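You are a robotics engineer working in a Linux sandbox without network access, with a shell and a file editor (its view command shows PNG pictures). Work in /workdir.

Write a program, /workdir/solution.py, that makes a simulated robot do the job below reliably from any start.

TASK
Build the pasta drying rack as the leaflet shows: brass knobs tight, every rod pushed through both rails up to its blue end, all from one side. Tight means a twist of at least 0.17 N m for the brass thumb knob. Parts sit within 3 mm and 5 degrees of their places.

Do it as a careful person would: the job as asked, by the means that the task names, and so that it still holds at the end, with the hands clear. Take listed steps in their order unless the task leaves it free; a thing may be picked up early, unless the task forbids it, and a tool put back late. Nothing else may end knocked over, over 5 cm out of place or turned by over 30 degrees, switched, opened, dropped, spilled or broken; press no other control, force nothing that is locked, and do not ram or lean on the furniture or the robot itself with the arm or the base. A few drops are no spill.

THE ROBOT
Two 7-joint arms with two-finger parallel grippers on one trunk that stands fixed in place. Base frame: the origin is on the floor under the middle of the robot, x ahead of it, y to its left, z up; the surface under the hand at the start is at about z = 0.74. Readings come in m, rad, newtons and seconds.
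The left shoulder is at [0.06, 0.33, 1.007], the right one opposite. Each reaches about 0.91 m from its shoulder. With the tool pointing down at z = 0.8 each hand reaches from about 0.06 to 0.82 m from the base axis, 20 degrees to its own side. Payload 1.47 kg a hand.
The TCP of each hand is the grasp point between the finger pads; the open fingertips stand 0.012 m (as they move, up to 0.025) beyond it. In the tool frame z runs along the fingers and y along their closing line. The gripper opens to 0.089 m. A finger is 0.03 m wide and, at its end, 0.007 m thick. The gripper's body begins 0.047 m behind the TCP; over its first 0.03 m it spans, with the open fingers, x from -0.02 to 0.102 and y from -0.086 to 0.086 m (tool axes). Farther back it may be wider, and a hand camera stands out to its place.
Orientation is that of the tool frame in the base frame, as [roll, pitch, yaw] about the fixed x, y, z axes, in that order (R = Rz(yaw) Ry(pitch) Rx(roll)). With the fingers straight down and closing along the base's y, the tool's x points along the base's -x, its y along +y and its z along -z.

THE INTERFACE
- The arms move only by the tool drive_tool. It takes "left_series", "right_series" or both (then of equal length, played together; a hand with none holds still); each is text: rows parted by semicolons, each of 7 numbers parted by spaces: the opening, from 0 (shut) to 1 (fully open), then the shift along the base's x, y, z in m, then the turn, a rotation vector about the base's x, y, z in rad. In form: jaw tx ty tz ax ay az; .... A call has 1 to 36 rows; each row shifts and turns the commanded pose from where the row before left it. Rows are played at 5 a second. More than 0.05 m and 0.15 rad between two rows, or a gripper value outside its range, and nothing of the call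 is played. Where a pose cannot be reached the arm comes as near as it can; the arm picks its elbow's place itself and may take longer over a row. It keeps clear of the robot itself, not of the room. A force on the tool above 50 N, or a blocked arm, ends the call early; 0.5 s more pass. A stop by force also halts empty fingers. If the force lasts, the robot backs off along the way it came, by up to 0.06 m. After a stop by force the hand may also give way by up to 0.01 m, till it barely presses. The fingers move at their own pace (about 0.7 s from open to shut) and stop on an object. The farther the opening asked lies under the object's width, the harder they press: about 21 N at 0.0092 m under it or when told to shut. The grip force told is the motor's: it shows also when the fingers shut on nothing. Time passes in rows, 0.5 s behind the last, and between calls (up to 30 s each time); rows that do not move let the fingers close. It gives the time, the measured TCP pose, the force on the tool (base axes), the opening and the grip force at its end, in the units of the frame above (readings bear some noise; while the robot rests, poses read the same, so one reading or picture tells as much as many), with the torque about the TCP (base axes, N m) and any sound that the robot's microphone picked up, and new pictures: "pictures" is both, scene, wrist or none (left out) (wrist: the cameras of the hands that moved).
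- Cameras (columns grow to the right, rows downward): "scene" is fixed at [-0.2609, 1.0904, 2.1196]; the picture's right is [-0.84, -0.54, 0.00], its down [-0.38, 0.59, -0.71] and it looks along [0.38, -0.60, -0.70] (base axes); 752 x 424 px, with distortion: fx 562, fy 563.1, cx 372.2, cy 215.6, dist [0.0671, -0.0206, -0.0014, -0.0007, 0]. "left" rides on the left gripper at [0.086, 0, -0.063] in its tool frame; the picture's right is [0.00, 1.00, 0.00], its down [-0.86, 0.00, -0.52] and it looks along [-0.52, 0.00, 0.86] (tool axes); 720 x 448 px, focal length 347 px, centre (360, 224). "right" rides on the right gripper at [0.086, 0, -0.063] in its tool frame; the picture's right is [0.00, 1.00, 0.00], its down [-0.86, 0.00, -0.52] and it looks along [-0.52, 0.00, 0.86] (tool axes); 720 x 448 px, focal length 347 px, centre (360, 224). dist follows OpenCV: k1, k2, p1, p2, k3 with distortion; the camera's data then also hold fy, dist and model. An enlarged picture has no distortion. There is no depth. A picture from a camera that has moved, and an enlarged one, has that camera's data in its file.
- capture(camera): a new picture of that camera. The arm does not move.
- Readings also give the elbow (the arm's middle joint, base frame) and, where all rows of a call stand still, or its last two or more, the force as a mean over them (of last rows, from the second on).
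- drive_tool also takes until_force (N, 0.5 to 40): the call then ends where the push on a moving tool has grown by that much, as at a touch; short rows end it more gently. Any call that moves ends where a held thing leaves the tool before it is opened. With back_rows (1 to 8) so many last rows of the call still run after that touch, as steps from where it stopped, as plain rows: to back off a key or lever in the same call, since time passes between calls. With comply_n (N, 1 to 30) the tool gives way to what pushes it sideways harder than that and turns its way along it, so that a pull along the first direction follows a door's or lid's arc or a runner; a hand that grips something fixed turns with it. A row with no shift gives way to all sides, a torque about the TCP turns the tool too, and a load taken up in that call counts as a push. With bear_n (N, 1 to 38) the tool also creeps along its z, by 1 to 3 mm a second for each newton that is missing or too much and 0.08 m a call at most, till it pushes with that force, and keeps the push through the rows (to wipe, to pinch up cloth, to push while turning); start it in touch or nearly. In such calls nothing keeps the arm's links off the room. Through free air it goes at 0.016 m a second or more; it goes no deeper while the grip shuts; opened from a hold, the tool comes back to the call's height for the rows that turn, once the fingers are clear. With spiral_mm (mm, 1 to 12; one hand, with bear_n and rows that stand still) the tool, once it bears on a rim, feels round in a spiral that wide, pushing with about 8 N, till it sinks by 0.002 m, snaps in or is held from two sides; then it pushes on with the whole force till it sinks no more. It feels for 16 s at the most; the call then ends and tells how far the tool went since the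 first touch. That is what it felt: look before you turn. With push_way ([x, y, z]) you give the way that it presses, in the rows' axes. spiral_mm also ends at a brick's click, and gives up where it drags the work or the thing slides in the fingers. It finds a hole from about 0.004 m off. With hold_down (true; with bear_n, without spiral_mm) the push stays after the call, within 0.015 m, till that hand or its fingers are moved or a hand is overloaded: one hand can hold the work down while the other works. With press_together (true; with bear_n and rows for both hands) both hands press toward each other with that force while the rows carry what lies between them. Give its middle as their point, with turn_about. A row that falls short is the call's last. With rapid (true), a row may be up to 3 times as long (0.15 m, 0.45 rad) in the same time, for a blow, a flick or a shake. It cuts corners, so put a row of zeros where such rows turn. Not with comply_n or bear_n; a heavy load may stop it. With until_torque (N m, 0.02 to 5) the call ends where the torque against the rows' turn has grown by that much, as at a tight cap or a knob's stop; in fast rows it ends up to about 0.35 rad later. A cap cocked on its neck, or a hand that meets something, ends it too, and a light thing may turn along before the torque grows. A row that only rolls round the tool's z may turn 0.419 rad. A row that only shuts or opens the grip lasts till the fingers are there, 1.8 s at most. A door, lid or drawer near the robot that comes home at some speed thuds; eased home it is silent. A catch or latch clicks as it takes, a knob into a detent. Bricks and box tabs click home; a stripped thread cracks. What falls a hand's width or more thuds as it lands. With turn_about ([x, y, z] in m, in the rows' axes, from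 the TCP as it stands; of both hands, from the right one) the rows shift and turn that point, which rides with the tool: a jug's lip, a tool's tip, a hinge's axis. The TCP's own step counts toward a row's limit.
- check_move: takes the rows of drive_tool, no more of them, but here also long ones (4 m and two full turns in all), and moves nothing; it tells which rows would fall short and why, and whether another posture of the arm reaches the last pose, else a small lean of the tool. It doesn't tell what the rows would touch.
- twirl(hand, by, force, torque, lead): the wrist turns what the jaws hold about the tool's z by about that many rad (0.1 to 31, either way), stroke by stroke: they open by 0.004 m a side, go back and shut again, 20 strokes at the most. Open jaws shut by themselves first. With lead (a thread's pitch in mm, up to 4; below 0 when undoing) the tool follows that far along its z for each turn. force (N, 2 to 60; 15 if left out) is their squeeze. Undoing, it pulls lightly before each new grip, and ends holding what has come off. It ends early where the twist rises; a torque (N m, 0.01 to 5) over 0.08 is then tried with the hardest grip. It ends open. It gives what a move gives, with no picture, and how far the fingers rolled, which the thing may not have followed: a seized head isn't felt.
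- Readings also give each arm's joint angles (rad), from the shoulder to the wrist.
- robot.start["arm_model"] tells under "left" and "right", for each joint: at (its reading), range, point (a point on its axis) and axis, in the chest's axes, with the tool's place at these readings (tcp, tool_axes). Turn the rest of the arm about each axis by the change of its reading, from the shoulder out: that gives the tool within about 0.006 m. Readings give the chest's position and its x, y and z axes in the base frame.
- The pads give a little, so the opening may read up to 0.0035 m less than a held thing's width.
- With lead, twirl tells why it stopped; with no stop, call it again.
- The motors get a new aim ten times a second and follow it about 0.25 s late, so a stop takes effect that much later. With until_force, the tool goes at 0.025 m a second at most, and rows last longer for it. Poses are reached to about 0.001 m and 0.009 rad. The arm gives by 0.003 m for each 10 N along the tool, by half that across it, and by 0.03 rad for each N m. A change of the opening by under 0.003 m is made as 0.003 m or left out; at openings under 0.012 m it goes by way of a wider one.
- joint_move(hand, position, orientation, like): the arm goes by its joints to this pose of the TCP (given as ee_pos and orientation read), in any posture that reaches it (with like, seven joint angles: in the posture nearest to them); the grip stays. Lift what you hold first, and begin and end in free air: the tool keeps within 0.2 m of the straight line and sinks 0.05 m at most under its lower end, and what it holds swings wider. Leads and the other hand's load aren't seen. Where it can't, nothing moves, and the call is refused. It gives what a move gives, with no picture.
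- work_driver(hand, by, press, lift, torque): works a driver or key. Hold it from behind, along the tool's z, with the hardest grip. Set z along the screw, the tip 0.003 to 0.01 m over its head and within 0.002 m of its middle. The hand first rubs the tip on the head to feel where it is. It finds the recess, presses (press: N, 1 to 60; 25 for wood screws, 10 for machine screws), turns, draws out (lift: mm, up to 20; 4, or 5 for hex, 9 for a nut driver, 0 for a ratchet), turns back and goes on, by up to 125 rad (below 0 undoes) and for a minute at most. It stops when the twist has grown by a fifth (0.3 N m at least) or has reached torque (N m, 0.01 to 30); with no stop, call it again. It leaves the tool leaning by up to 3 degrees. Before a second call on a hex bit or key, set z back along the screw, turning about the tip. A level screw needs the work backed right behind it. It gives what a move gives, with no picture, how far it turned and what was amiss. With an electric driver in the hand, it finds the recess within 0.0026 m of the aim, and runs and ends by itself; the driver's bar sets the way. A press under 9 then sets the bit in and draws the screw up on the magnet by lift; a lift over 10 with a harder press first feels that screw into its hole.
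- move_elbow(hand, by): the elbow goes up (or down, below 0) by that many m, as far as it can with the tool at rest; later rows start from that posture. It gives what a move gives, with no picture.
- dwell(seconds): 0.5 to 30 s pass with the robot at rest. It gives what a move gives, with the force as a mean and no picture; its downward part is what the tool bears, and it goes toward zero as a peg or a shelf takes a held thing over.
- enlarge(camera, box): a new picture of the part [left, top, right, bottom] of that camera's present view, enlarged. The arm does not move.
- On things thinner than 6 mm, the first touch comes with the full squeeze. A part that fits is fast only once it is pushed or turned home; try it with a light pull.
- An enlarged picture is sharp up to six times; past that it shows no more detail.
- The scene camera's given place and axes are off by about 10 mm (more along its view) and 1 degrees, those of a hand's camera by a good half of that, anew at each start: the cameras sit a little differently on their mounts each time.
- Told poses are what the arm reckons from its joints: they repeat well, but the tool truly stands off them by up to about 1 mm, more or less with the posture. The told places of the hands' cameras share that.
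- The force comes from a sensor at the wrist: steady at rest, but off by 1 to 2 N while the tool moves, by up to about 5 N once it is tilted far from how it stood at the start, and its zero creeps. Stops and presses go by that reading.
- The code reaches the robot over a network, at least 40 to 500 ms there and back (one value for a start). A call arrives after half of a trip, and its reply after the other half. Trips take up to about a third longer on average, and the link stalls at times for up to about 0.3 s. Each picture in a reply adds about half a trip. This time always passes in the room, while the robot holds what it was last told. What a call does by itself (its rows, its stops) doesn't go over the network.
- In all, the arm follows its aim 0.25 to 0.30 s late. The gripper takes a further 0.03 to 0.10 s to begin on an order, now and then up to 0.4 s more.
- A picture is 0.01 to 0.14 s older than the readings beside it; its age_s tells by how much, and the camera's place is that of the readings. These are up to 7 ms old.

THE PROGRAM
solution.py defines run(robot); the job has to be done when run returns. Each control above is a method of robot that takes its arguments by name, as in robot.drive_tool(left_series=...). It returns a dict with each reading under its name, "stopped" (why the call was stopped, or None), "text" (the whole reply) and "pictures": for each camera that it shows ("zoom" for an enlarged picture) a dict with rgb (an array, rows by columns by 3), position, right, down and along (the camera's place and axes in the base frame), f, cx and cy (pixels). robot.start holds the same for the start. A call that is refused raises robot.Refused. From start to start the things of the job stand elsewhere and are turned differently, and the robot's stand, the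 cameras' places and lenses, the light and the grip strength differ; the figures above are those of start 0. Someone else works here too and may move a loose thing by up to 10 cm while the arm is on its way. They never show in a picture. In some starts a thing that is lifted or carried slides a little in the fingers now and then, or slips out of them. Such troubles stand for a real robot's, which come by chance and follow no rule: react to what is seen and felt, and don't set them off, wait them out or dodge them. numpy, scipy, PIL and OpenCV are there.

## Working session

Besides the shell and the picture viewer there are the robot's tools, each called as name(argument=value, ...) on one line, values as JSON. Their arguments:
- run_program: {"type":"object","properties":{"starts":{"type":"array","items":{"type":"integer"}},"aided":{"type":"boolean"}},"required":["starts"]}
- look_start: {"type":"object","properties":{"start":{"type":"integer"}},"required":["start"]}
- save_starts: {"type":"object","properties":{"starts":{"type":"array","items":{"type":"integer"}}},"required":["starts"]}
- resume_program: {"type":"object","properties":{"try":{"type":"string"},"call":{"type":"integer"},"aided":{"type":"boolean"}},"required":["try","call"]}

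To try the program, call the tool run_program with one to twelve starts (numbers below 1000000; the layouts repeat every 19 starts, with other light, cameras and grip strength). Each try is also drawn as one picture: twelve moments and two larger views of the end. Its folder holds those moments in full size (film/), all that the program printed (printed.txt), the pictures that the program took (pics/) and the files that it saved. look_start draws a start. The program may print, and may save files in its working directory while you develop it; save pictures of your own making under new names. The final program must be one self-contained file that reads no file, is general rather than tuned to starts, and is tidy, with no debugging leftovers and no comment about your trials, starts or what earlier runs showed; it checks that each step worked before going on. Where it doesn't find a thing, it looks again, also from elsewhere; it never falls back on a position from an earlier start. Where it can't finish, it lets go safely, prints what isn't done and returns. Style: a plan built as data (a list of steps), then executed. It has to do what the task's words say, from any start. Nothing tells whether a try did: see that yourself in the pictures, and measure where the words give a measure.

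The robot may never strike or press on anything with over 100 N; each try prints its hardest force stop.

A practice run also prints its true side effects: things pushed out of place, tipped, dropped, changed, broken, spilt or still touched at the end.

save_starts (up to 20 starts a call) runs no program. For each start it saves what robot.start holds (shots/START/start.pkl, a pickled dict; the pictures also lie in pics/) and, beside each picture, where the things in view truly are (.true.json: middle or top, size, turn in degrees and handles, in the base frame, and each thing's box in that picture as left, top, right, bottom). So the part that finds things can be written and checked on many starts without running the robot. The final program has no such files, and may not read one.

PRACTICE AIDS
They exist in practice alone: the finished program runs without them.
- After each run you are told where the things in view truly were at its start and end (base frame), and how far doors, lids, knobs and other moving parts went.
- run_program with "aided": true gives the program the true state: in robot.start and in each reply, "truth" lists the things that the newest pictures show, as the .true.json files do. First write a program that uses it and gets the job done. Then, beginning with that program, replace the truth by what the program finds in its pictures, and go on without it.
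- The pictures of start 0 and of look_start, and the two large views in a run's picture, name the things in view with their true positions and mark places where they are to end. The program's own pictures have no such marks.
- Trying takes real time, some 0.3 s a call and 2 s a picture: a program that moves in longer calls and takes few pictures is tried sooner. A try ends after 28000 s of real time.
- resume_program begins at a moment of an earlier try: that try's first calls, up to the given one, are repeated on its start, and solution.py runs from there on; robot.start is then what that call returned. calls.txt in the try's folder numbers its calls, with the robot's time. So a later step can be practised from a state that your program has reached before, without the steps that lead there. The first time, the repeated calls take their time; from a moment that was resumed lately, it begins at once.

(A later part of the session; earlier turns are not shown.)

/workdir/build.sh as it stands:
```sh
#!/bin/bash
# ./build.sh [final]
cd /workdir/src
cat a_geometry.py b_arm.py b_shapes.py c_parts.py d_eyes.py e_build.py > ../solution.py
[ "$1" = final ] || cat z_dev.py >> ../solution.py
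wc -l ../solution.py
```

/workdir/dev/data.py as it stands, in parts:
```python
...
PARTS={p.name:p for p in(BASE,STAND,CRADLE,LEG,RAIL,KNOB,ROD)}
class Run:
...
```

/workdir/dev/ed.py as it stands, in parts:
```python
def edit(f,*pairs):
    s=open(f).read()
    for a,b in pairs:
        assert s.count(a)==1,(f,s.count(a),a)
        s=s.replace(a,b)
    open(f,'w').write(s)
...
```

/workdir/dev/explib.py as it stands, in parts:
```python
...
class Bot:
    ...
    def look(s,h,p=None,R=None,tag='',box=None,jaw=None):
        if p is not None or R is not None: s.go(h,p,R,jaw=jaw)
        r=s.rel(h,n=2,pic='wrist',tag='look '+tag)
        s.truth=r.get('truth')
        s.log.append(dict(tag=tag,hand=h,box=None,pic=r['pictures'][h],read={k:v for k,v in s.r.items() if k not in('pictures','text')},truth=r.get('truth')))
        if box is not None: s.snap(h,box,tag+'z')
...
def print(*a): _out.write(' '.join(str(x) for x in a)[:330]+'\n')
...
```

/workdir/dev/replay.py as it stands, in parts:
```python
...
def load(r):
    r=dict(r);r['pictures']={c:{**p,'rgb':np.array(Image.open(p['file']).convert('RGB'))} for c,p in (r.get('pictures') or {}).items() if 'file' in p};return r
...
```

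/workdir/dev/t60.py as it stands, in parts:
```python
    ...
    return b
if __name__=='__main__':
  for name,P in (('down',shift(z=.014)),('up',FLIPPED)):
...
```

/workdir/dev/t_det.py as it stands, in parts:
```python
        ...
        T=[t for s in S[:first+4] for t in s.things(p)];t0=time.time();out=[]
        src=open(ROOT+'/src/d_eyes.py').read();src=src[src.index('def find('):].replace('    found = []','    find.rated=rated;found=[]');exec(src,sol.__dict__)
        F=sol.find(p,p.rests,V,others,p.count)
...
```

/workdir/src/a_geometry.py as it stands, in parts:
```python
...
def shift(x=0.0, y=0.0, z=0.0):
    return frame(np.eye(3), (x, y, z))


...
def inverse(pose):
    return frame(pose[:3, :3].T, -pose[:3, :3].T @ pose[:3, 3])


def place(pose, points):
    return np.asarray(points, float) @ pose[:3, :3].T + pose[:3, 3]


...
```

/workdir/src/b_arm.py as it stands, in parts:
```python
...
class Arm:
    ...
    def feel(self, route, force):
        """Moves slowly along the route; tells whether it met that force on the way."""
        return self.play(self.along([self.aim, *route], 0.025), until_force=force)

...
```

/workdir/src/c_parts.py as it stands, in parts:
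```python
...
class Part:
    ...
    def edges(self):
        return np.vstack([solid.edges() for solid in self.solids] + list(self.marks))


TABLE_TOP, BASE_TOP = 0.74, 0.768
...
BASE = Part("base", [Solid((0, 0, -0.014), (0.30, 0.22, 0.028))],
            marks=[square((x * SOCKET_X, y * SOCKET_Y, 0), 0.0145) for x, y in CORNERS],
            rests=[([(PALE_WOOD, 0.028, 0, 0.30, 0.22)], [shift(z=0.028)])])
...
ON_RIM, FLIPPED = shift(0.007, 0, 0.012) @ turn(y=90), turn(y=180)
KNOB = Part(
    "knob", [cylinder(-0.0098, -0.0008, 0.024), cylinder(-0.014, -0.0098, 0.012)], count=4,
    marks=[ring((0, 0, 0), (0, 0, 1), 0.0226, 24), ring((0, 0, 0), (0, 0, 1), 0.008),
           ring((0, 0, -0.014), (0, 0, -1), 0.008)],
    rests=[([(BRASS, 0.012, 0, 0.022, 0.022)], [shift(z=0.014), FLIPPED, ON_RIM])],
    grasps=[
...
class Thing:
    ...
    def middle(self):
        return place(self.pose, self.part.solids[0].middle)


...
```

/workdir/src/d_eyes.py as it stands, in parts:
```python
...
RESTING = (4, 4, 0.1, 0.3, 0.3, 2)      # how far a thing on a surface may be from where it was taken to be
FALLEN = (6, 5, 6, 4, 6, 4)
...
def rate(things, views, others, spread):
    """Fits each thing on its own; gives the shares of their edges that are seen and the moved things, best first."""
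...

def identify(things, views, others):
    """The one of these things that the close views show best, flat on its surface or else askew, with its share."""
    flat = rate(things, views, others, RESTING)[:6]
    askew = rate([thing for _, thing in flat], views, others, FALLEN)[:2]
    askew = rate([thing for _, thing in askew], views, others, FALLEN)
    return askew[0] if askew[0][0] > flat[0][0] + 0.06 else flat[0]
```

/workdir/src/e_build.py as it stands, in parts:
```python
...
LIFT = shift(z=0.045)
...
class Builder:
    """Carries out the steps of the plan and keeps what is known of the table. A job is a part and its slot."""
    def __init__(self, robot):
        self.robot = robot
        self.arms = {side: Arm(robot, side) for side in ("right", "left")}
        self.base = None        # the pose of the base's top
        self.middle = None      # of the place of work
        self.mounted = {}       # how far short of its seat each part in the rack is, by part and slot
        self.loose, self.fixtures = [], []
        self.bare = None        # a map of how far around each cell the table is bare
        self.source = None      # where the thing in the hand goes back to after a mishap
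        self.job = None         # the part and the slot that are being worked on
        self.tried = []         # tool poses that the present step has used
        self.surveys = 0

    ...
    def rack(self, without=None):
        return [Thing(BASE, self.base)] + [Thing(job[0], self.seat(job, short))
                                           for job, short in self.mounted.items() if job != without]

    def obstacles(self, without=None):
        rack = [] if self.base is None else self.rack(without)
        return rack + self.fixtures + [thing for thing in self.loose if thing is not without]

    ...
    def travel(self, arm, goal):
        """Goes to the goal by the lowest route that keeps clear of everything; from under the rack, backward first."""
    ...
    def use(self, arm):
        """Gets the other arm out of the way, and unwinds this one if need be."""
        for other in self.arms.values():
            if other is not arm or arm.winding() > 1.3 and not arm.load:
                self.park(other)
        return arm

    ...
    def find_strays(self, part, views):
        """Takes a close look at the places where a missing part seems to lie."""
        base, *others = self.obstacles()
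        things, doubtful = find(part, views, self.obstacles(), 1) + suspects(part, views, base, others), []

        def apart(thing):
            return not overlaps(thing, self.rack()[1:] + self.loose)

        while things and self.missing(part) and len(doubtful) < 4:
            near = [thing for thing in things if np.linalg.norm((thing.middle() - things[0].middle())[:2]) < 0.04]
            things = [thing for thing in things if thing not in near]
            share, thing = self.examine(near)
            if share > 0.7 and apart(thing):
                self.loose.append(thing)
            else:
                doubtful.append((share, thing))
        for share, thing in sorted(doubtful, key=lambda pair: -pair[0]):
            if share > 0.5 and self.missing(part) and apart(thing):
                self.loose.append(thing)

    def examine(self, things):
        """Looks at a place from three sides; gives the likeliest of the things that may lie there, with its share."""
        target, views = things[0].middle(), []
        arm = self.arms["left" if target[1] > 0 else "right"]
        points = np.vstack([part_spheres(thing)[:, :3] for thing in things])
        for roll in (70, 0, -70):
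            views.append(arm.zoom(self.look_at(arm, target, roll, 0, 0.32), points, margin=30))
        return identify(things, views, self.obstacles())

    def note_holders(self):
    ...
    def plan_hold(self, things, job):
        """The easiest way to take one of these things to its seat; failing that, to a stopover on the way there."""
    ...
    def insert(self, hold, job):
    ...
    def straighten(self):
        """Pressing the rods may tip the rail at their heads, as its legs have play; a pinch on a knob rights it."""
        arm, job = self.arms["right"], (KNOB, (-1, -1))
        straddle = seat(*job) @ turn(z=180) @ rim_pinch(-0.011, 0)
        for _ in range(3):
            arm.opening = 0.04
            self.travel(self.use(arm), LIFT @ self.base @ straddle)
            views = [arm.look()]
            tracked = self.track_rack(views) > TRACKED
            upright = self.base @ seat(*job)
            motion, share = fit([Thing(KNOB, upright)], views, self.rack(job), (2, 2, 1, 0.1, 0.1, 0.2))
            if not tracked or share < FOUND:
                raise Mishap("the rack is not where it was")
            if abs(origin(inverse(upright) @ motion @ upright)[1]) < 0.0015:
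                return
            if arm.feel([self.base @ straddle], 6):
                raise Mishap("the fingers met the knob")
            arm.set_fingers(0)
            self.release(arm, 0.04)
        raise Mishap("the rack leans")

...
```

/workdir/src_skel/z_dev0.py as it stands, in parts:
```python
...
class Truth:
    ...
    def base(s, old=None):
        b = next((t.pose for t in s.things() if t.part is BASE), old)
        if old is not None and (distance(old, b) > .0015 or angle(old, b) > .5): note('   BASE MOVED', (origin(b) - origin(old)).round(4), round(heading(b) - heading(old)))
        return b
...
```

```bash
cd /workdir; python3 - <<'E'
import sys;sys.path.insert(0,'dev')
from ed import *
help(edit)
E
cat dev/ed.py; sed -n '/slipped/,/=== mount leg (-1, 1)/p' runs/027_start307/out.txt | grep -v "TRUTH\|find_rack\|track_rack\|sight_seat\|measure leg\|find r\|find k" | cut -c1-200 | head -70
```

```text
Help on function edit in module ed:

edit(f, *pairs)

def edit(f,*pairs):
    s=open(f).read()
    for a,b in pairs:
        assert s.count(a)==1,(f,s.count(a),a)
        s=s.replace(a,b)
    open(f,'w').write(s)
def between(f,start,end,new):
    s=open(f).read();a=s.index(start);b=s.index(end,a)
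    open(f,'w').write(s[:a]+new+s[b:])
PRINT Trouble in mount: the part slipped out of the fingers
   find leg 1 of 3 1s [[0.687, 0.445, 0.826]]
   find leg 0 of 1 1s []
   examine leg 2 [0.599 0.283 0.777] c 106 0.86 [0.598 0.279 0.767] axes [-0.97 -0.01 -0.25] true [ 1.4 -0.3  0.7] tilt 104
   examine leg 4 [ 0.675 -0.631  0.749] c 117 0.31 [ 0.657 -0.633  0.763] axes [-1.    0.04 -0.01] true -
   examine leg 2 [ 0.465 -0.628  0.749] c 126 0.23 [ 0.465 -0.628  0.749] axes [-1.   -0.    0.01] true -
   examine leg 2 [ 0.411 -0.626  0.749] c 135 0.27 [ 0.43  -0.624  0.74 ] axes [-1.   -0.06  0.05] true -
   examine leg 2 [ 0.733 -0.607  0.777] c 144 0.21 [ 0.722 -0.63   0.777] axes [-1. -0. -0.] true -
   find leg 2 of 3 2s [[0.686, 0.445, 0.826], [0.627, 0.445, 0.826]]
   find leg 0 of 1 1s []
   examine leg 5 [ 0.678 -0.631  0.749] c 175 0.31 [ 0.659 -0.633  0.763] axes [-1.    0.04 -0.01] true -
   examine leg 4 [ 0.631 -0.631  0.749] c 184 0.35 [ 0.603 -0.639  0.739] axes [-0.94  0.33  0.  ] true -
   examine leg 3 [ 0.568 -0.607  0.777] c 193 0.19 [ 0.601 -0.629  0.777] axes [-1. -0.  0.] true -
   examine leg 2 [ 0.833 -0.385  0.826] c 202 0.34 [ 0.837 -0.376  0.826] axes [ 0.   -0.01  1.  ] true -
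   surveyed t 430.7 missing [0, 1, 0, 0] strays []
   DUMP 1 survey
   hold left [0.627 0.445 0.826] grasp 1 lean [ -0. -10.] [ -0. -10.] roll -11 19 stretch 0.48 0.57
   c206 inspect leg 0.89 [0.  0.3 0.  0.  0.  0.5] true [1.3 0.3 0. ] tilt 0
   c212 sight_load leg 0.85 [-0.8 -0.1  0.8 -0.   0.   0. ] true [ 0.2 -0.1 -1.2] tilt 0
   push leg home [-0.4  0.1  0.8  0.2 -0.   0.1] touch [-0.7  0.1  0.8]
   short leg (1, 1) 0.9
=== mount leg (-1, -1) t 460.7 call 217
   hold left [0.686 0.445 0.826] grasp 0 lean [-0.  0.] [ 0. -0.] roll -9 -44 stretch 0.57 0.49
   c219 inspect leg 0.88 [-0.9 -0.   0.  -0.   0.  -0.4] true [ 0.6 -0.1 -0. ] tilt 0
   c225 sight_load leg 0.92 [-0.1 -0.1  0.1  0.3 -0.4 -0.3] true [1.6 1.  0. ] tilt 0
   push leg home [ 0.3 -0.2  0.2  0.  -0.  -0.3] touch [-0.6  0.3  0.5]
   short leg (-1, -1) -0.1
=== mount leg (-1, 1) t 485.4 call 230
```

```bash
cd /workdir; grep -n "slipped" -B12 -A22 runs/027_start307/out.txt | cut -c1-900; grep -n "no leg" -A45 runs/027_start307/out.txt | grep -v "TRUTH\|find_rack\|track_rack\|sight_seat\|measure leg\|find r\|find k" | cut -c1-200; grep -n "def survey" -A45 src/e_build.py | head -5
```

```text
26-   hold left [0.507 0.445 0.826] grasp 3 lean [ -1. -30.] [ -1. -30.] roll -16 32 stretch 0.28 0.58
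27-   c52 inspect leg 0.94 [ 0.1 -0.   0.  -0.1  0.1  1. ] true [ 1.4  0.4 -0. ] tilt 0
28-   c58 sight_load leg 0.90 [-0.3 -0.2  0.3  0.2 -0.1  0. ] true [ 1.2 -0.  -0.6] tilt 0
29-   c58 track_rack base 0.81 [-0.1  0.6 -1.1  0.   0.1 -0. ] true [ 0.8 -0.6  1.1] tilt 0
30-   push leg home [-0.5  0.8  0.1 -0.1 -0.1  0.1] touch [-0.2  0.   0.6]
31-   c63 track_rack base 0.95 [-0.1 -0.8 -0.4 -0.  -0.   0. ] true [0.9 0.2 0.4] tilt 0
32-   c63 measure leg 0.86 [ 0.4 -0.   2.9 -0.   0.  -0. ] true [ 1.5  0.1 -3. ] tilt 0
33-   short leg (1, -1) 3.0
34-=== mount leg (1, 1) t 139.7 call 63
35-   hold left [0.567 0.445 0.827] grasp 1 lean [  0. -10.] [ -0. -10.] roll -12 19 stretch 0.42 0.57
36-   c65 inspect leg 0.91 [-0.6  0.2  0.  -0.1  0.5 -1.2] true [ 0.8  0.1 -0. ] tilt 0
37-     call 69 t 153.0  ['heard: thud', 'stopped in row 6 (left hand): the held thing left the tool; the commanded pose is now the measured one']
38:PRINT Trouble in mount: the part slipped out of the fingers
39-   TRUTH [('base', [0.563, 0.013, 0.754], -91.0, 0), (' leg', [0.69, -0.075, 0.84], -91.0, 0), (' leg', [0.568, 0.445, 0.836], -90.0, 0), (' leg', [0.628, 0.445, 0.836], -90.0, 0), (' leg', [0.688, 0.445, 0.836], -90.0, 0), ('rail', [0.386, 0.021, 0.753], 179.0, 0), ('rail', [0.533, 0.318, 0.753], -89.0, 0), (' rod', [0.444, -0.237, 0.759], 180.0, 90), (' rod', [0.486, -0.237, 0.759], 180.0, 90), (' rod', [0.526, -0.237, 0.759], 0.0, 90), (' rod', [0.57, -0.237, 0.759], 180.0, 90), (' rod', [0.61, -0.237, 0.759], 0.0, 90), (' rod', [0.654, -0.237, 0.759], 180.0, 90), (' rod', [0.696, -0.237, 0.759], 180.0, 90), ('knob', [0.711, 0.346, 0.747], 137.0, 0), ('knob', [0.531, 0.367, 0.747], 70.0, 0)]
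40-   c75 find_rack base 0.92 [ 1.4  0.6  0.3 -0.   0.2  0. ] true [-0.5 -0.4 -0.3] tilt 0
41-   c75 track_rack base 0.96 [-0.1 -0.   0.2  0.1 -0.1 -0. ] true [-0.4 -0.3 -0.5] tilt 0
42-   c75 find_rack base 0.92 [ 0.6 -0.6  0.3 -0.   0.1  1.2] true [-0.5 -0.4 -0.3] tilt 0
43-   c75 track_rack base 0.96 [-0.1 -0.   0.2  0.  -0.  -0. ] true [-0.4 -0.3 -0.5] tilt 0
44-   find rod 7 of 7 4s [[0.61, -0.232, 0.759], [0.654, -0.232, 0.759], [0.486, -0.232, 0.759], [0.57, -0.232, 0.759], [0.696, -0.232, 0.759], [0.444, -0.232, 0.759], [0.527, -0.232, 0.759]]
45-   find leg 1 of 3 1s [[0.687, 0.445, 0.826]]
46-   find rail 2 of 2 2s [[0.386, 0.02, 0.753], [0.531, 0.317, 0.753]]
47-   find knob 4 of 4 1s [[0.709, 0.347, 0.749], [0.43, 0.194, 0.749], [0.53, 0.367, 0.749], [0.569, 0.498, 0.749]]
48-   c90 track_rack base 0.96 [-0.  -0.   0.4  0.   0.1  0. ] true [-0.4 -0.3 -0.4] tilt 0
49-   c90 measure leg 0.24 LOW [ 0.1 -0.2  0.4 -0.3 -0.2  0.1] true -
50-   c90 measure leg 0.24 LOW [ 0.1 -0.2  0.4 -0.3 -0.2  0.1] true -
51-   c93 track_rack base 0.92 [ 0.3  0.3  0.7  0.   0.1 -0. ] true [-0.7 -0.6 -0.7] tilt 0
52-   c93 measure leg 0.15 LOW [-0.7  0.4 -5.5 -0.5  0.1  0. ] true -
53-   c93 measure leg 0.15 LOW [-0.7  0.4 -5.5 -0.5  0.1  0. ] true -
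54-   c95 track_rack base 0.95 [ 0.2 -0.3  0.2  0.1  0.2 -0. ] true [-0.9 -0.4 -0.2] tilt 0
55-   c95 measure leg 0.17 LOW [ 0.  -0.5 -5.8  0.5 -0.   0. ] true -
56-   c95 measure leg 0.17 LOW [ 0.  -0.5 -5.8  0.5 -0.   0. ] true -
57-   find leg 0 of 1 1s []
58-   examine leg 2 [0.599 0.283 0.777] c 106 0.86 [0.598 0.279 0.767] axes [-0.97 -0.01 -0.25] true [ 1.4 -0.3  0.7] tilt 104
59-   examine leg 4 [ 0.675 -0.631  0.749] c 117 0.31 [ 0.657 -0.633  0.763] axes [-1.    0.04 -0.01] true -
60-   examine leg 2 [ 0.465 -0.628  0.749] c 126 0.23 [ 0.465 -0.628  0.749] axes [-1.   -0.    0.01] true -
105:PRINT Trouble in mount: no leg is to be found
112-   find leg 0 of 1 1s []
124-   find leg 0 of 1 1s []
125-   examine leg 2 [0.599 0.283 0.777] c 266 0.86 [0.598 0.279 0.766] axes [-0.97 -0.01 -0.25] true [ 1.5 -0.5  1.2] tilt 104
126-   surveyed t 569.0 missing [0, 0, 0, 0] strays [('leg', array([0.598, 0.279, 0.766]))]
127-   DUMP 2 survey
128-   hold left [0.598 0.279 0.766] grasp 12 lean [39.  2.] [-65.   1.] roll -82 -62 stretch 0.52 0.31
129-   c268 inspect leg 0.85 [-1.1  0.4  0.1  0.   0.3 -0.1] true [ 1.2 -1.5  1.2] tilt 104
130-   c274 sight_load leg 0.90 [-1.7 -0.1 -1.6  0.1  0.6 -0. ] true [ 1.4 -0.3  0.1] tilt 0
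132-   push leg home [ 0.2  0.7 -0.4 -0.2 -0.2  0.1] touch [0.  0.1 0.5]
135-   short leg (-1, 1) -0.4
136-=== mount rail -1 t 593.8 call 279
137-   hold left [0.532 0.318 0.753] grasp 0 lean [-0. -0.] [0. 0.] roll 2 38 stretch 0.4 0.59
138-   c281 inspect rail 0.87 [ 0.2 -0.2 -0.1 -0.1  0.1 -0.1] true [1.3 0.  0.1] tilt 0
139-   c283 inspect rail 0.90 [-0.1  0.2 -0.  -0.  -0.  -0. ] true [1.2 0.2 0.1] tilt 0
140-   c289 sight_load rail 0.99 [-0.   0.1 -0.3 -0.   0.4  0.1] true [0.6 0.5 0.3] tilt 0
142-   push rail home [-0.4  0.4 -0.8  0.   0.3 -0.2] touch [-0.5  0.2  0.7]
144-   c294 measure rail 0.96 [ 0.2  0.3  0.6 -0.1 -0.3 -0.3] true [0.7 0.2 0.2] tilt 0
145-   short rail -1 -0.2
146-=== mount rail 1 t 621.4 call 294
147-   hold left [0.385 0.021 0.753] grasp 0 lean [-0. -0.] [0. 0.] roll -47 23 stretch 0.37 0.51
148-   c296 inspect rail 0.87 [-0.4  0.9 -0.   0.3 -0.  -0.2] true [1.7 0.5 0. ] tilt 0
149-   c298 inspect rail 0.90 [-0.1 -0.6 -0.  -0.   0.2  0. ] true [1.1 0.6 0.1] tilt 0
150-   c304 sight_load rail 0.99 [-0.  -0.1  0.2  0.   0.3 -0.1] true [ 0.7  0.  -0.4] tilt 0
189:    def survey(self):
190-        """Finds all loose parts anew; each round of views is taken from other sides than the last."""
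191-        views, known = [], [thing.middle() for thing in self.loose if not thing.stray]
192-
193-        def untouched(thing):
```

View /workdir/runs/027_start307/film.png

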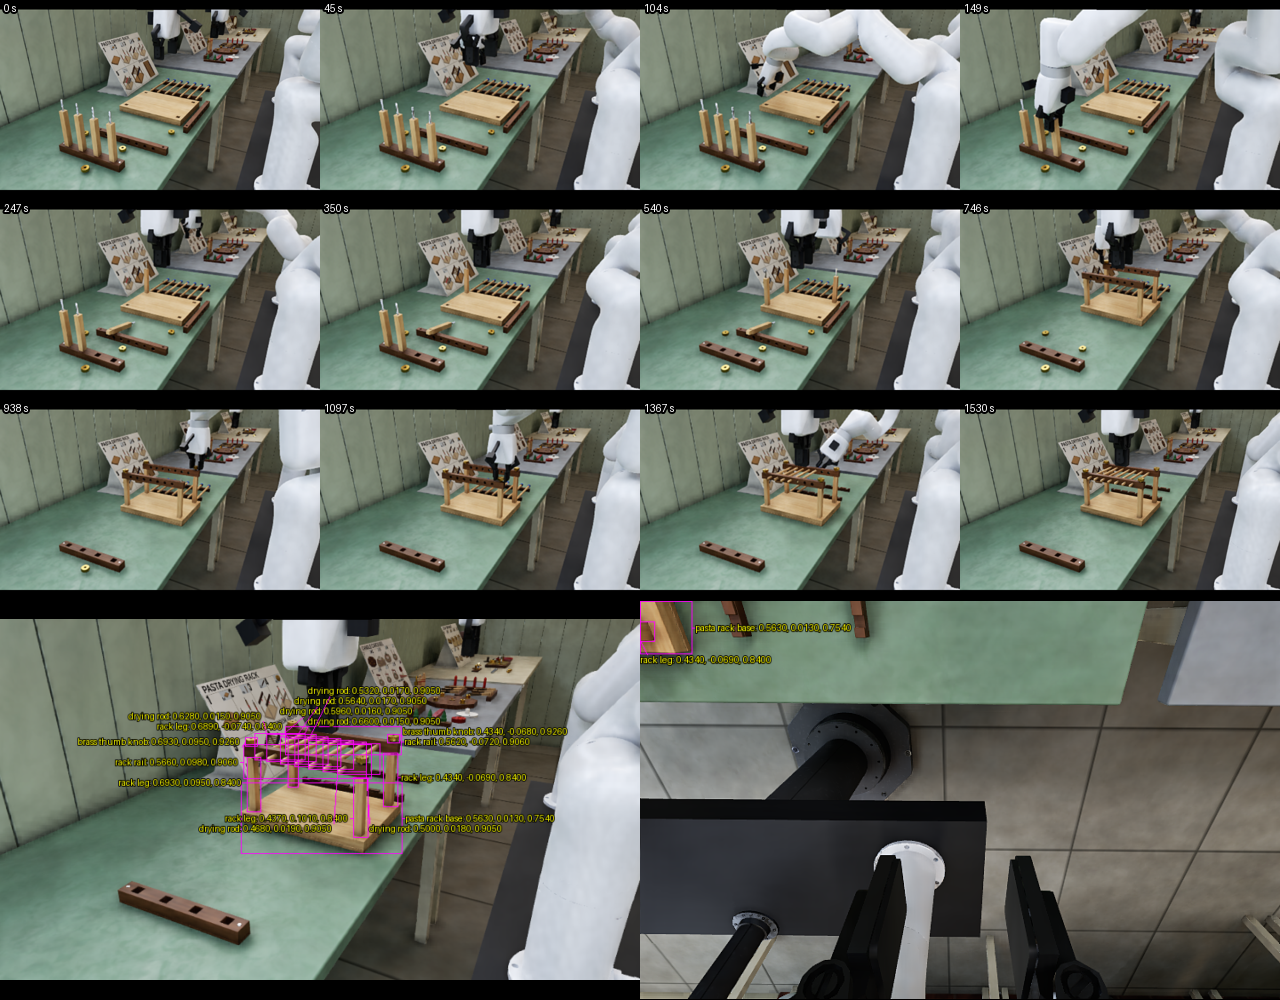

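```bash
cd /workdir; python3 - <<'E'
import sys;sys.path.insert(0,'dev')
from ed import *
edit('src/d_eyes.py',('''def identify(things, views, others):
    """The one of these things that the close views show best, flat on its surface or else askew, with its share."""
    flat = rate(things, views, others, RESTING)[:6]
    askew = rate([thing for _, thing in flat], views, others, FALLEN)[:2]
    askew = rate([thing for _, thing in askew], views, others, FALLEN)
    return askew[0] if askew[0][0] > flat[0][0] + 0.06 else flat[0]
''','''def grounded(thing, base):
    """The thing, set on the table or the base if it seems to be sunk into it or to hover just above it."""
    points = place(thing.pose, thing.part.edges[:, :3])
    on_base = (np.abs(place(inverse(base.pose), points)) < (0.145, 0.105, 0.008)).all(axis=1)
    gap = np.min(points[:, 2] - np.where(on_base, BASE_TOP, TABLE_TOP))
    return Thing(thing.part, shift(z=-gap if gap < 0.006 else 0) @ thing.pose, stray=True)


def identify(things, views, base, others):
    """The one of these things that the close views show best, flat on its surface or else askew, with its share."""
    others = [base, *others]
    flat = rate(things, views, others, RESTING)[:6]
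    askew = rate([thing for _, thing in flat], views, others, FALLEN)[:2]
    share, thing = rate([thing for _, thing in askew], views, others, FALLEN)[0]
    return (share, grounded(thing, base)) if share > flat[0][0] + 0.06 else flat[0]
'''))
edit('src/e_build.py',('''        return identify(things, views, self.obstacles())
''','''        base, *others = self.obstacles()
        return identify(things, views, base, others)
'''),('''            self.travel(self.use(arm), LIFT @ self.base @ straddle)
            views = [arm.look()]
''','''            self.travel(self.use(arm), self.base @ shift(0.05, -0.02, 0.08) @ straddle)     # sees past the rail
            views = [arm.look()]
'''),('''            if arm.feel([self.base @ straddle], 6):
''','''            self.travel(arm, LIFT @ self.base @ straddle)
            if arm.feel([self.base @ straddle], 6):
'''))
E
./build.sh; cat > dev/t62.py <<'E'
import os;os.environ['SRC']='a_geometry b_arm b_shapes c_parts d_eyes e_build'
import sys;sys.path.insert(0,'dev')
from data import *
import time
def builder(R,k):
    d=pickle.load(open(f'{R.d}/state{k:02d}.pkl','rb'))
    class Rb: start=replay.load(R.log[0]['reply'])
    b=Builder(Rb);T=lambda L:[Thing(PARTS[n],p,s) for n,p,s in L]
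    b.base,b.middle,b.loose,b.fixtures,b.bare=d['base'],d['middle'],T(d['loose']),T(d['fixtures']),np.float32(d['bare'])
    b.mounted={(PARTS[n],s):v for (n,s),v in d['mounted'].items()};return b,d
if __name__=='__main__':
  for name,ks in(('027_start311',(2,4,8)),('027_start318',(3,5,9))):
    R=Run(name)
    for k in ks:
        b,d=builder(R,k);job=(PARTS[d['job'][0]],d['job'][1]);s=[t for t in b.loose if t.stray][0];z=s.middle()
        s.pose=grounded(s,b.rack()[0]).pose;t=time.time()
        try: h=b.plan_hold([s],job);r=(h.arm.side,job[0].grasps.index(h.grasp),h.put.twist is None)
        except Mishap as e: r=e
        print(name,k,z,s.middle(),r,round(time.time()-t))
E
python3 dev/t62.py
```

```text
1686 ../solution.py
027_start311 2 [0.8152 0.3611 0.7433] [0.8152 0.3611 0.7488] ('left', 4, False) 1
027_start311 4 [0.8153 0.361  0.743 ] [0.8153 0.361  0.7488] ('left', 4, False) 1
027_start311 8 [0.8151 0.3611 0.7433] [0.8151 0.3611 0.7489] ('left', 4, False) 1
027_start318 3 [0.6262 0.246  0.7462] [0.6262 0.246  0.749 ] ('left', 22, False) 0
027_start318 5 [0.6262 0.246  0.7459] [0.6262 0.246  0.7491] ('left', 22, False) 0
027_start318 9 [0.6263 0.2459 0.7463] [0.6263 0.2459 0.749 ] ('left', 22, False) 0
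```

```bash
cd /workdir; cat > dev/t63.py <<'E'
import sys;sys.path.insert(0,'dev')
from t62 import *
R=Run('027_start311')
for name,P,dz in (('down',shift(z=.014),0),('up',FLIPPED,0),('up',FLIPPED,-.001),('down',shift(z=.014),-.003)):
    b,d=builder(R,2);k=Thing(KNOB,shift(.447,.349,TABLE_TOP+dz)@P,True);b.loose=[t for t in b.loose if not t.stray]+[k];t=time.time()
    try: h=b.plan_hold([k],(KNOB,(-1,1)));r=(h.arm.side,KNOB.grasps.index(h.grasp),h.put.twist is None)
    except Mishap as e: r=e
    print(name,dz,r,round(time.time()-t),flush=True)
import glob
for d in sorted(glob.glob('/workdir/runs/02[0-7]_*/fits.pkl')):
    for f in pickle.load(open(d,'rb')):
        if f['who']=='inspect':
            n,p=f['things'][0];t=Thing(PARTS[n],p);base=Thing(BASE,f['others'][0][1]);g=(grounded(t,base).pose-p)[2,3]*1000
            tilt=np.degrees(np.arccos(np.abs(p[2,:3]).max().clip(0,1)))
            if tilt>1.2 : print(d[14:26],f['call'],n,t.middle().round(3),'tilt',round(tilt,1),'shift',round(g,1))
E
timeout 560 python3 dev/t63.py
```

```text
down 0 ('left', 2, False) 1
up 0 ('left', 17, True) 36
up -0.001 ('left', 17, True) 35
down -0.003 ('left', 5, False) 1
020_start78/ 336 rod [ 0.444 -0.332  0.759] tilt 15.0 shift 0.0
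020_start78/ 371 rod [ 0.486 -0.333  0.759] tilt 30.0 shift 0.0
020_start78/ 388 rod [ 0.527 -0.332  0.759] tilt 15.0 shift 0.0
020_start78/ 405 rod [ 0.57  -0.332  0.759] tilt 30.0 shift 0.0
020_start78/ 439 rod [ 0.655 -0.332  0.759] tilt 15.0 shift 0.0
020_start80/ 327 rod [ 0.445 -0.281  0.759] tilt 15.0 shift 0.0
020_start80/ 344 rod [ 0.487 -0.282  0.759] tilt 30.0 shift 0.0
020_start80/ 380 rod [ 0.571 -0.282  0.759] tilt 30.0 shift 0.0
020_start80/ 414 rod [ 0.656 -0.282  0.759] tilt 15.0 shift 0.0
020_start82/ 290 rod [ 0.395 -0.232  0.758] tilt 15.1 shift 0.0
020_start82/ 307 rod [ 0.437 -0.232  0.759] tilt 15.0 shift 0.0
020_start82/ 324 rod [ 0.477 -0.232  0.759] tilt 15.0 shift 0.0
020_start82/ 341 rod [ 0.521 -0.232  0.759] tilt 30.0 shift 0.0
020_start82/ 358 rod [ 0.561 -0.232  0.759] tilt 15.0 shift 0.0
020_start82/ 375 rod [ 0.605 -0.232  0.759] tilt 15.1 shift 0.0
020_start83/ 410 rod [ 0.444 -0.283  0.759] tilt 15.0 shift 0.0
020_start83/ 427 rod [ 0.486 -0.283  0.759] tilt 30.0 shift 0.0
020_start83/ 444 rod [ 0.526 -0.283  0.759] tilt 15.0 shift 0.0
020_start83/ 461 rod [ 0.57  -0.284  0.759] tilt 15.0 shift 0.0
020_start83/ 507 rod [ 0.654 -0.283  0.759] tilt 15.0 shift 0.0
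020_start88/ 291 rod [ 0.444 -0.283  0.759] tilt 15.0 shift 0.0
020_start88/ 314 rod [ 0.486 -0.283  0.759] tilt 30.0 shift 0.0
020_start88/ 348 rod [ 0.571 -0.283  0.759] tilt 30.0 shift 0.0
020_start88/ 382 rod [ 0.655 -0.283  0.759] tilt 15.0 shift 0.0
020_start89/ 291 rod [ 0.444 -0.282  0.759] tilt 15.0 shift 0.0
020_start89/ 308 rod [ 0.486 -0.282  0.759] tilt 30.0 shift 0.0
020_start89/ 325 rod [ 0.525 -0.284  0.759] tilt 15.0 shift 0.0
020_start89/ 342 rod [ 0.57  -0.282  0.758] tilt 30.0 shift 0.0
020_start89/ 359 rod [ 0.61  -0.282  0.758] tilt 15.1 shift 0.0
020_start89/ 376 rod [ 0.654 -0.284  0.759] tilt 15.0 shift 0.0
020_start90/ 464 rod [ 0.494 -0.232  0.759] tilt 15.1 shift 0.0
020_start90/ 481 rod [ 0.537 -0.232  0.759] tilt 30.0 shift 0.0
020_start90/ 498 rod [ 0.577 -0.232  0.76 ] tilt 15.0 shift 0.0
020_start91/ 343 rod [ 0.444 -0.183  0.759] tilt 15.0 shift 0.0
020_start91/ 360 rod [ 0.486 -0.184  0.759] tilt 30.0 shift 0.0
020_start91/ 383 rod [ 0.526 -0.183  0.759] tilt 15.0 shift 0.0
020_start91/ 400 rod [ 0.57  -0.183  0.759] tilt 30.0 shift 0.0
020_start91/ 417 rod [ 0.61  -0.183  0.759] tilt 15.0 shift 0.0
020_start91/ 434 rod [ 0.654 -0.183  0.759] tilt 15.0 shift 0.0
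020_start92/ 341 rod [ 0.343 -0.332  0.759] tilt 14.9 shift 0.0
020_start92/ 358 rod [ 0.385 -0.332  0.759] tilt 30.0 shift 0.0
020_start92/ 394 rod [ 0.469 -0.332  0.759] tilt 30.0 shift 0.0
020_start92/ 411 rod [ 0.509 -0.332  0.759] tilt 15.0 shift 0.0
020_start92/ 428 rod [ 0.553 -0.332  0.759] tilt 14.9 shift 0.0
020_start93/ 343 rod [ 0.394 -0.234  0.759] tilt 15.0 shift 0.0
020_start93/ 360 rod [ 0.436 -0.232  0.76 ] tilt 15.0 shift 0.0
020_start93/ 377 rod [ 0.477 -0.233  0.759] tilt 15.0 shift 0.0
020_start93/ 394 rod [ 0.521 -0.234  0.759] tilt 30.0 shift 0.0
020_start93/ 411 rod [ 0.561 -0.234  0.76 ] tilt 15.0 shift 0.0
020_start93/ 428 rod [ 0.605 -0.232  0.759] tilt 15.0 shift 0.0
020_start94/ 287 rod [ 0.393 -0.33   0.758] tilt 15.1 shift 0.0
020_start94/ 310 rod [ 0.436 -0.33   0.759] tilt 30.0 shift 0.0
020_start94/ 339 rod [ 0.476 -0.331  0.759] tilt 15.0 shift 0.0
020_start94/ 374 rod [ 0.52  -0.33   0.759] tilt 30.0 shift 0.0
020_start94/ 391 rod [ 0.561 -0.331  0.759] tilt 15.0 shift 0.0
020_start94/ 408 rod [ 0.604 -0.331  0.759] tilt 15.0 shift 0.0
022_start136 293 rod [ 0.444 -0.233  0.758] tilt 14.9 shift 0.0
022_start136 310 rod [ 0.487 -0.233  0.759] tilt 30.0 shift 0.0
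022_start136 327 rod [ 0.527 -0.233  0.759] tilt 15.0 shift 0.0
022_start136 344 rod [ 0.571 -0.233  0.759] tilt 30.1 shift 0.0
022_start136 361 rod [ 0.611 -0.233  0.759] tilt 15.0 shift 0.0
022_start136 378 rod [ 0.655 -0.233  0.76 ] tilt 14.9 shift 0.0
022_start141 463 rod [ 0.494 -0.383  0.759] tilt 15.0 shift 0.0
022_start141 480 rod [ 0.536 -0.383  0.758] tilt 30.0 shift 0.0
022_start141 514 rod [ 0.62  -0.383  0.759] tilt 30.0 shift 0.0
022_start141 548 rod [ 0.705 -0.384  0.759] tilt 15.0 shift 0.0
022_start141 571 rod [ 0.746 -0.384  0.76 ] tilt 15.0 shift 0.0
022_start200 471 rod [ 0.444 -0.334  0.759] tilt 15.0 shift 0.0
022_start200 488 rod [ 0.487 -0.331  0.759] tilt 30.0 shift 0.0
022_start200 522 rod [ 0.57  -0.331  0.759] tilt 30.0 shift 0.0
022_start200 545 rod [ 0.61  -0.331  0.759] tilt 15.0 shift 0.0
022_start200 562 rod [ 0.654 -0.331  0.758] tilt 15.0 shift 0.0
022_start201 475 rod [ 0.493 -0.283  0.759] tilt 15.0 shift 0.0
022_start201 492 rod [ 0.535 -0.284  0.759] tilt 30.0 shift 0.0
022_start201 531 rod [ 0.54  -0.284  0.763] tilt 33.9 shift 0.0
022_start201 548 rod [ 0.576 -0.282  0.759] tilt 15.0 shift 0.0
022_start201 565 rod [ 0.62  -0.283  0.759] tilt 30.0 shift 0.0
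022_start201 582 rod [ 0.66  -0.283  0.759] tilt 15.0 shift 0.0
022_start201 599 rod [ 0.704 -0.283  0.759] tilt 15.0 shift 0.0
022_start201 616 rod [ 0.746 -0.283  0.759] tilt 14.9 shift 0.0
022_start202 543 rod [ 0.444 -0.285  0.76 ] tilt 15.0 shift 0.0
022_start202 560 rod [ 0.486 -0.283  0.759] tilt 30.0 shift 0.0
022_start202 577 rod [ 0.526 -0.283  0.759] tilt 15.1 shift 0.0
022_start202 594 rod [ 0.57  -0.283  0.759] tilt 30.0 shift 0.0
022_start202 611 rod [ 0.61  -0.283  0.759] tilt 15.0 shift 0.0
022_start202 628 rod [ 0.654 -0.284  0.758] tilt 15.1 shift 0.0
022_start203 498 rod [ 0.445 -0.284  0.76 ] tilt 15.0 shift 0.0
022_start203 515 rod [ 0.487 -0.285  0.759] tilt 15.0 shift 0.0
022_start203 532 rod [ 0.527 -0.283  0.759] tilt 15.0 shift 0.0
022_start203 549 rod [ 0.571 -0.283  0.758] tilt 30.0 shift 0.0
022_start203 589 rod [ 0.655 -0.284  0.759] tilt 15.0 shift 0.0
022_start204 519 rod [ 0.494 -0.233  0.759] tilt 14.9 shift 0.0
022_start204 536 rod [ 0.536 -0.234  0.759] tilt 30.0 shift 0.0
022_start204 553 rod [ 0.576 -0.234  0.759] tilt 15.0 shift 0.0
022_start204 570 rod [ 0.62  -0.233  0.759] tilt 30.0 shift 0.0
022_start204 587 rod [ 0.66  -0.234  0.759] tilt 15.0 shift 0.0
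022_start204 604 rod [ 0.704 -0.234  0.759] tilt 14.9 shift 0.0
022_start204 621 rod [ 0.746 -0.234  0.759] tilt 15.1 shift 0.0
022_start205 366 rod [ 0.445 -0.182  0.76 ] tilt 15.0 shift 0.0
022_start205 389 rod [ 0.487 -0.184  0.759] tilt 30.1 shift 0.0
022_start205 430 rod [ 0.551 -0.139  0.76 ] tilt 5.0 shift 0.0
022_start205 467 rod [ 0.528 -0.183  0.759] tilt 15.0 shift 0.0
022_start205 486 rod [ 0.551 -0.138  0.761] tilt 5.3 shift 0.0
022_start205 522 rod [ 0.551 -0.14   0.761] tilt 1.8 shift 0.0
022_start205 552 rod [ 0.57  -0.181  0.759] tilt 30.0 shift 0.0
022_start205 569 rod [ 0.611 -0.182  0.759] tilt 15.0 shift 0.0
022_start205 586 rod [ 0.655 -0.183  0.758] tilt 15.0 shift 0.0
022_start206 370 rod [ 0.344 -0.335  0.76 ] tilt 15.0 shift 0.0
022_start206 387 rod [ 0.385 -0.333  0.759] tilt 30.0 shift 0.0
022_start206 421 rod [ 0.47  -0.333  0.759] tilt 30.0 shift 0.0
022_start206 495 rod [ 0.554 -0.333  0.759] tilt 15.0 shift 0.0
022_start208 328 rod [ 0.393 -0.332  0.759] tilt 15.0 shift 0.0
022_start208 345 rod [ 0.435 -0.332  0.759] tilt 30.0 shift 0.0
022_start208 379 rod [ 0.52  -0.332  0.759] tilt 30.0 shift 0.0
022_start208 413 rod [ 0.604 -0.332  0.759] tilt 15.1 shift 0.0
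022_start208 469 rod [ 0.662 -0.335  0.758] tilt 11.6 shift -1.1
022_start209 343 rod [ 0.343 -0.283  0.759] tilt 15.0 shift 0.0
022_start209 360 rod [ 0.385 -0.283  0.759] tilt 15.0 shift 0.0
022_start209 394 rod [ 0.469 -0.282  0.759] tilt 30.0 shift 0.0
022_start209 450 rod [ 0.503 -0.288  0.762] tilt 2.7 shift 0.0
022_start209 467 rod [ 0.554 -0.283  0.759] tilt 15.0 shift 0.0
027_start303 285 rod [ 0.393 -0.333  0.759] tilt 15.0 shift 0.0
027_start303 320 rod [ 0.436 -0.333  0.758] tilt 30.0 shift 0.0
027_start303 354 rod [ 0.52  -0.334  0.759] tilt 30.0 shift 0.0
027_start303 388 rod [ 0.605 -0.335  0.758] tilt 15.0 shift 0.0
027_start305 291 rod [ 0.344 -0.333  0.759] tilt 15.0 shift 0.0
027_start305 308 rod [ 0.386 -0.332  0.758] tilt 30.0 shift 0.0
027_start305 342 rod [ 0.471 -0.332  0.758] tilt 30.0 shift 0.0
027_start305 359 rod [ 0.511 -0.333  0.759] tilt 15.0 shift 0.0
027_start305 376 rod [ 0.555 -0.333  0.759] tilt 15.0 shift 0.0
027_start307 268 leg [0.598 0.279 0.766] tilt 14.5 shift 1.2
027_start307 473 rod [ 0.444 -0.232  0.759] tilt 14.9 shift 0.0
027_start307 490 rod [ 0.486 -0.232  0.759] tilt 30.0 shift 0.0
027_start307 513 rod [ 0.526 -0.232  0.759] tilt 15.0 shift 0.0
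027_start307 537 rod [ 0.57  -0.232  0.759] tilt 30.0 shift 0.0
027_start307 554 rod [ 0.61  -0.233  0.76 ] tilt 15.0 shift 0.0
027_start307 571 rod [ 0.654 -0.232  0.759] tilt 15.0 shift 0.0
027_start309 297 rod [ 0.343 -0.331  0.759] tilt 15.0 shift 0.0
027_start309 314 rod [ 0.385 -0.332  0.759] tilt 30.0 shift 0.0
027_start309 348 rod [ 0.47  -0.332  0.759] tilt 30.0 shift 0.0
027_start309 365 rod [ 0.51  -0.333  0.759] tilt 15.0 shift 0.0
027_start309 382 rod [ 0.554 -0.332  0.759] tilt 15.0 shift 0.0
027_start312 451 rod [ 0.493 -0.383  0.759] tilt 15.0 shift 0.0
027_start312 468 rod [ 0.535 -0.382  0.759] tilt 30.0 shift 0.0
027_start312 502 rod [ 0.619 -0.383  0.759] tilt 30.0 shift 0.0
027_start312 548 rod [ 0.704 -0.382  0.759] tilt 15.0 shift 0.0
027_start312 565 rod [ 0.746 -0.382  0.759] tilt 15.1 shift 0.0
027_start313 287 rod [ 0.394 -0.331  0.759] tilt 15.0 shift 0.0
027_start313 310 rod [ 0.436 -0.332  0.759] tilt 30.1 shift 0.0
027_start313 327 rod [ 0.476 -0.331  0.759] tilt 15.0 shift 0.0
027_start313 344 rod [ 0.52  -0.332  0.759] tilt 29.9 shift 0.0
027_start313 384 rod [ 0.604 -0.332  0.759] tilt 15.0 shift 0.0
027_start314 303 rod [ 0.443 -0.333  0.759] tilt 15.0 shift 0.0
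027_start314 320 rod [ 0.486 -0.334  0.759] tilt 30.0 shift 0.0
027_start314 354 rod [ 0.57  -0.334  0.759] tilt 30.0 shift 0.0
027_start314 394 rod [ 0.654 -0.334  0.759] tilt 15.0 shift 0.0
027_start315 316 rod [ 0.492 -0.284  0.759] tilt 15.0 shift 0.0
027_start315 333 rod [ 0.535 -0.284  0.759] tilt 30.0 shift 0.0
027_start315 350 rod [ 0.576 -0.285  0.758] tilt 15.0 shift 0.0
027_start315 367 rod [ 0.619 -0.284  0.759] tilt 30.0 shift 0.0
027_start315 396 rod [ 0.66  -0.284  0.759] tilt 15.0 shift 0.0
027_start315 413 rod [ 0.704 -0.284  0.759] tilt 30.0 shift 0.0
027_start315 430 rod [ 0.745 -0.284  0.758] tilt 15.0 shift 0.0
027_start316 303 rod [ 0.444 -0.283  0.759] tilt 15.0 shift 0.0
027_start316 320 rod [ 0.486 -0.283  0.759] tilt 30.0 shift 0.0
027_start316 337 rod [ 0.527 -0.282  0.759] tilt 15.0 shift 0.0
027_start316 354 rod [ 0.57  -0.283  0.759] tilt 30.0 shift 0.0
027_start316 371 rod [ 0.611 -0.284  0.759] tilt 15.0 shift 0.0
027_start316 388 rod [ 0.654 -0.282  0.759] tilt 15.0 shift 0.0
027_start317 335 rod [ 0.445 -0.284  0.759] tilt 15.0 shift 0.0
027_start317 358 rod [ 0.487 -0.282  0.758] tilt 30.0 shift 0.0
027_start317 394 rod [ 0.572 -0.282  0.759] tilt 30.0 shift 0.0
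027_start317 411 rod [ 0.612 -0.282  0.759] tilt 15.1 shift 0.0
027_start317 428 rod [ 0.655 -0.282  0.759] tilt 15.0 shift 0.0
027_start318 159 rail [0.627 0.249 0.75 ] tilt 1.6 shift 3.7
027_start318 161 rail [0.628 0.248 0.75 ] tilt 1.6 shift 3.9
```

```bash
cd /workdir; sed -n 150,226p runs/026_start311/calls.txt | awk '{printf "%s:%s:%s ", $1,$2,$4}'; echo; grep -n "=== \|hold left.*0.749" runs/027_start311/out.txt | sed -n 12,30p | cut -c1-120
```

```text
150:309.3:drive_tool 151:310.3:drive_tool 152:312.8:drive_tool 153:313.9:drive_tool 154:315.3:drive_tool 155:319.4:drive_tool 156:320.5:drive_tool 157:320.6:enlarge 158:322.3:drive_tool 159:324.9:drive_tool 160:325.9:drive_tool 161:326.9:drive_tool 162:328.0:drive_tool 163:332.3:drive_tool 164:337.0:drive_tool 165:338.0:drive_tool 166:339.4:drive_tool 167:340.9:drive_tool 168:345.4:drive_tool 169:348.8:drive_tool 170:352.7:drive_tool 171:356.1:drive_tool 172:360.8:drive_tool 173:364.4:drive_tool 174:368.0:drive_tool 175:372.3:drive_tool 176:377.1:drive_tool 177:380.6:drive_tool 178:385.5:drive_tool 179:388.9:drive_tool 180:394.2:drive_tool 181:397.6:drive_tool 182:401.5:drive_tool 183:405.0:drive_tool 184:423.9:twirl 185:424.9:drive_tool 186:426.2:drive_tool 187:427.0:drive_tool 188:429.6:drive_tool 189:430.8:drive_tool 190:438.1:drive_tool 191:440.2:joint_move 192:442.4:drive_tool 193:444.2:drive_tool 194:446.8:drive_tool 195:447.8:drive_tool 196:449.3:drive_tool 197:450.6:drive_tool 198:451.6:drive_tool 199:452.7:drive_tool 200:454.0:drive_tool 201:457.2:drive_tool 202:459.1:drive_tool 203:464.8:drive_tool 204:465.8:drive_tool 205:468.9:drive_tool 206:470.0:drive_tool 207:472.2:drive_tool 208:474.9:drive_tool 209:475.9:drive_tool 210:477.8:drive_tool 211:478.9:drive_tool 212:480.9:drive_tool 213:482.0:drive_tool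 214:483.7:drive_tool 215:484.8:drive_tool 216:486.7:drive_tool 217:487.8:drive_tool 218:496.9:drive_tool 219:500.8:drive_tool 220:502.7:drive_tool 221:507.0:drive_tool 222:508.0:drive_tool 223:514.2:drive_tool 224:516.8:drive_tool 225:517.9:drive_tool 226:518.0:enlarge 
55:=== mount rail -1 t 195.0 call 95
65:=== mount rail 1 t 225.1 call 110
75:=== mount knob (1, -1) t 253.7 call 125
76:   hold left [0.503 0.321 0.749] grasp 4 lean [  0. -20.] [ -7. -19.] roll 1 13 stretch 0.29 0.58
86:=== tighten (1, -1) t 276.8 call 138
93:=== mount knob (1, 1) t 376.8 call 165
94:   hold left [0.451 0.388 0.749] grasp 2 lean [-0.  0.] [0. 0.] roll -8 14 stretch 0.32 0.6
104:=== tighten (1, 1) t 404.8 call 180
111:=== mount knob (-1, -1) t 497.1 call 206
112:   hold left [0.568 0.445 0.749] grasp 2 lean [-0.  0.] [0. 0.] roll 63 27 stretch 0.45 0.46
122:=== tighten (-1, -1) t 525.1 call 219
129:=== mount knob (-1, 1) t 651.3 call 242
130:   hold left [0.762 0.358 0.749] grasp 3 lean [ -0. -10.] [-4. -9.] roll -2 8 stretch 0.58 0.34
```

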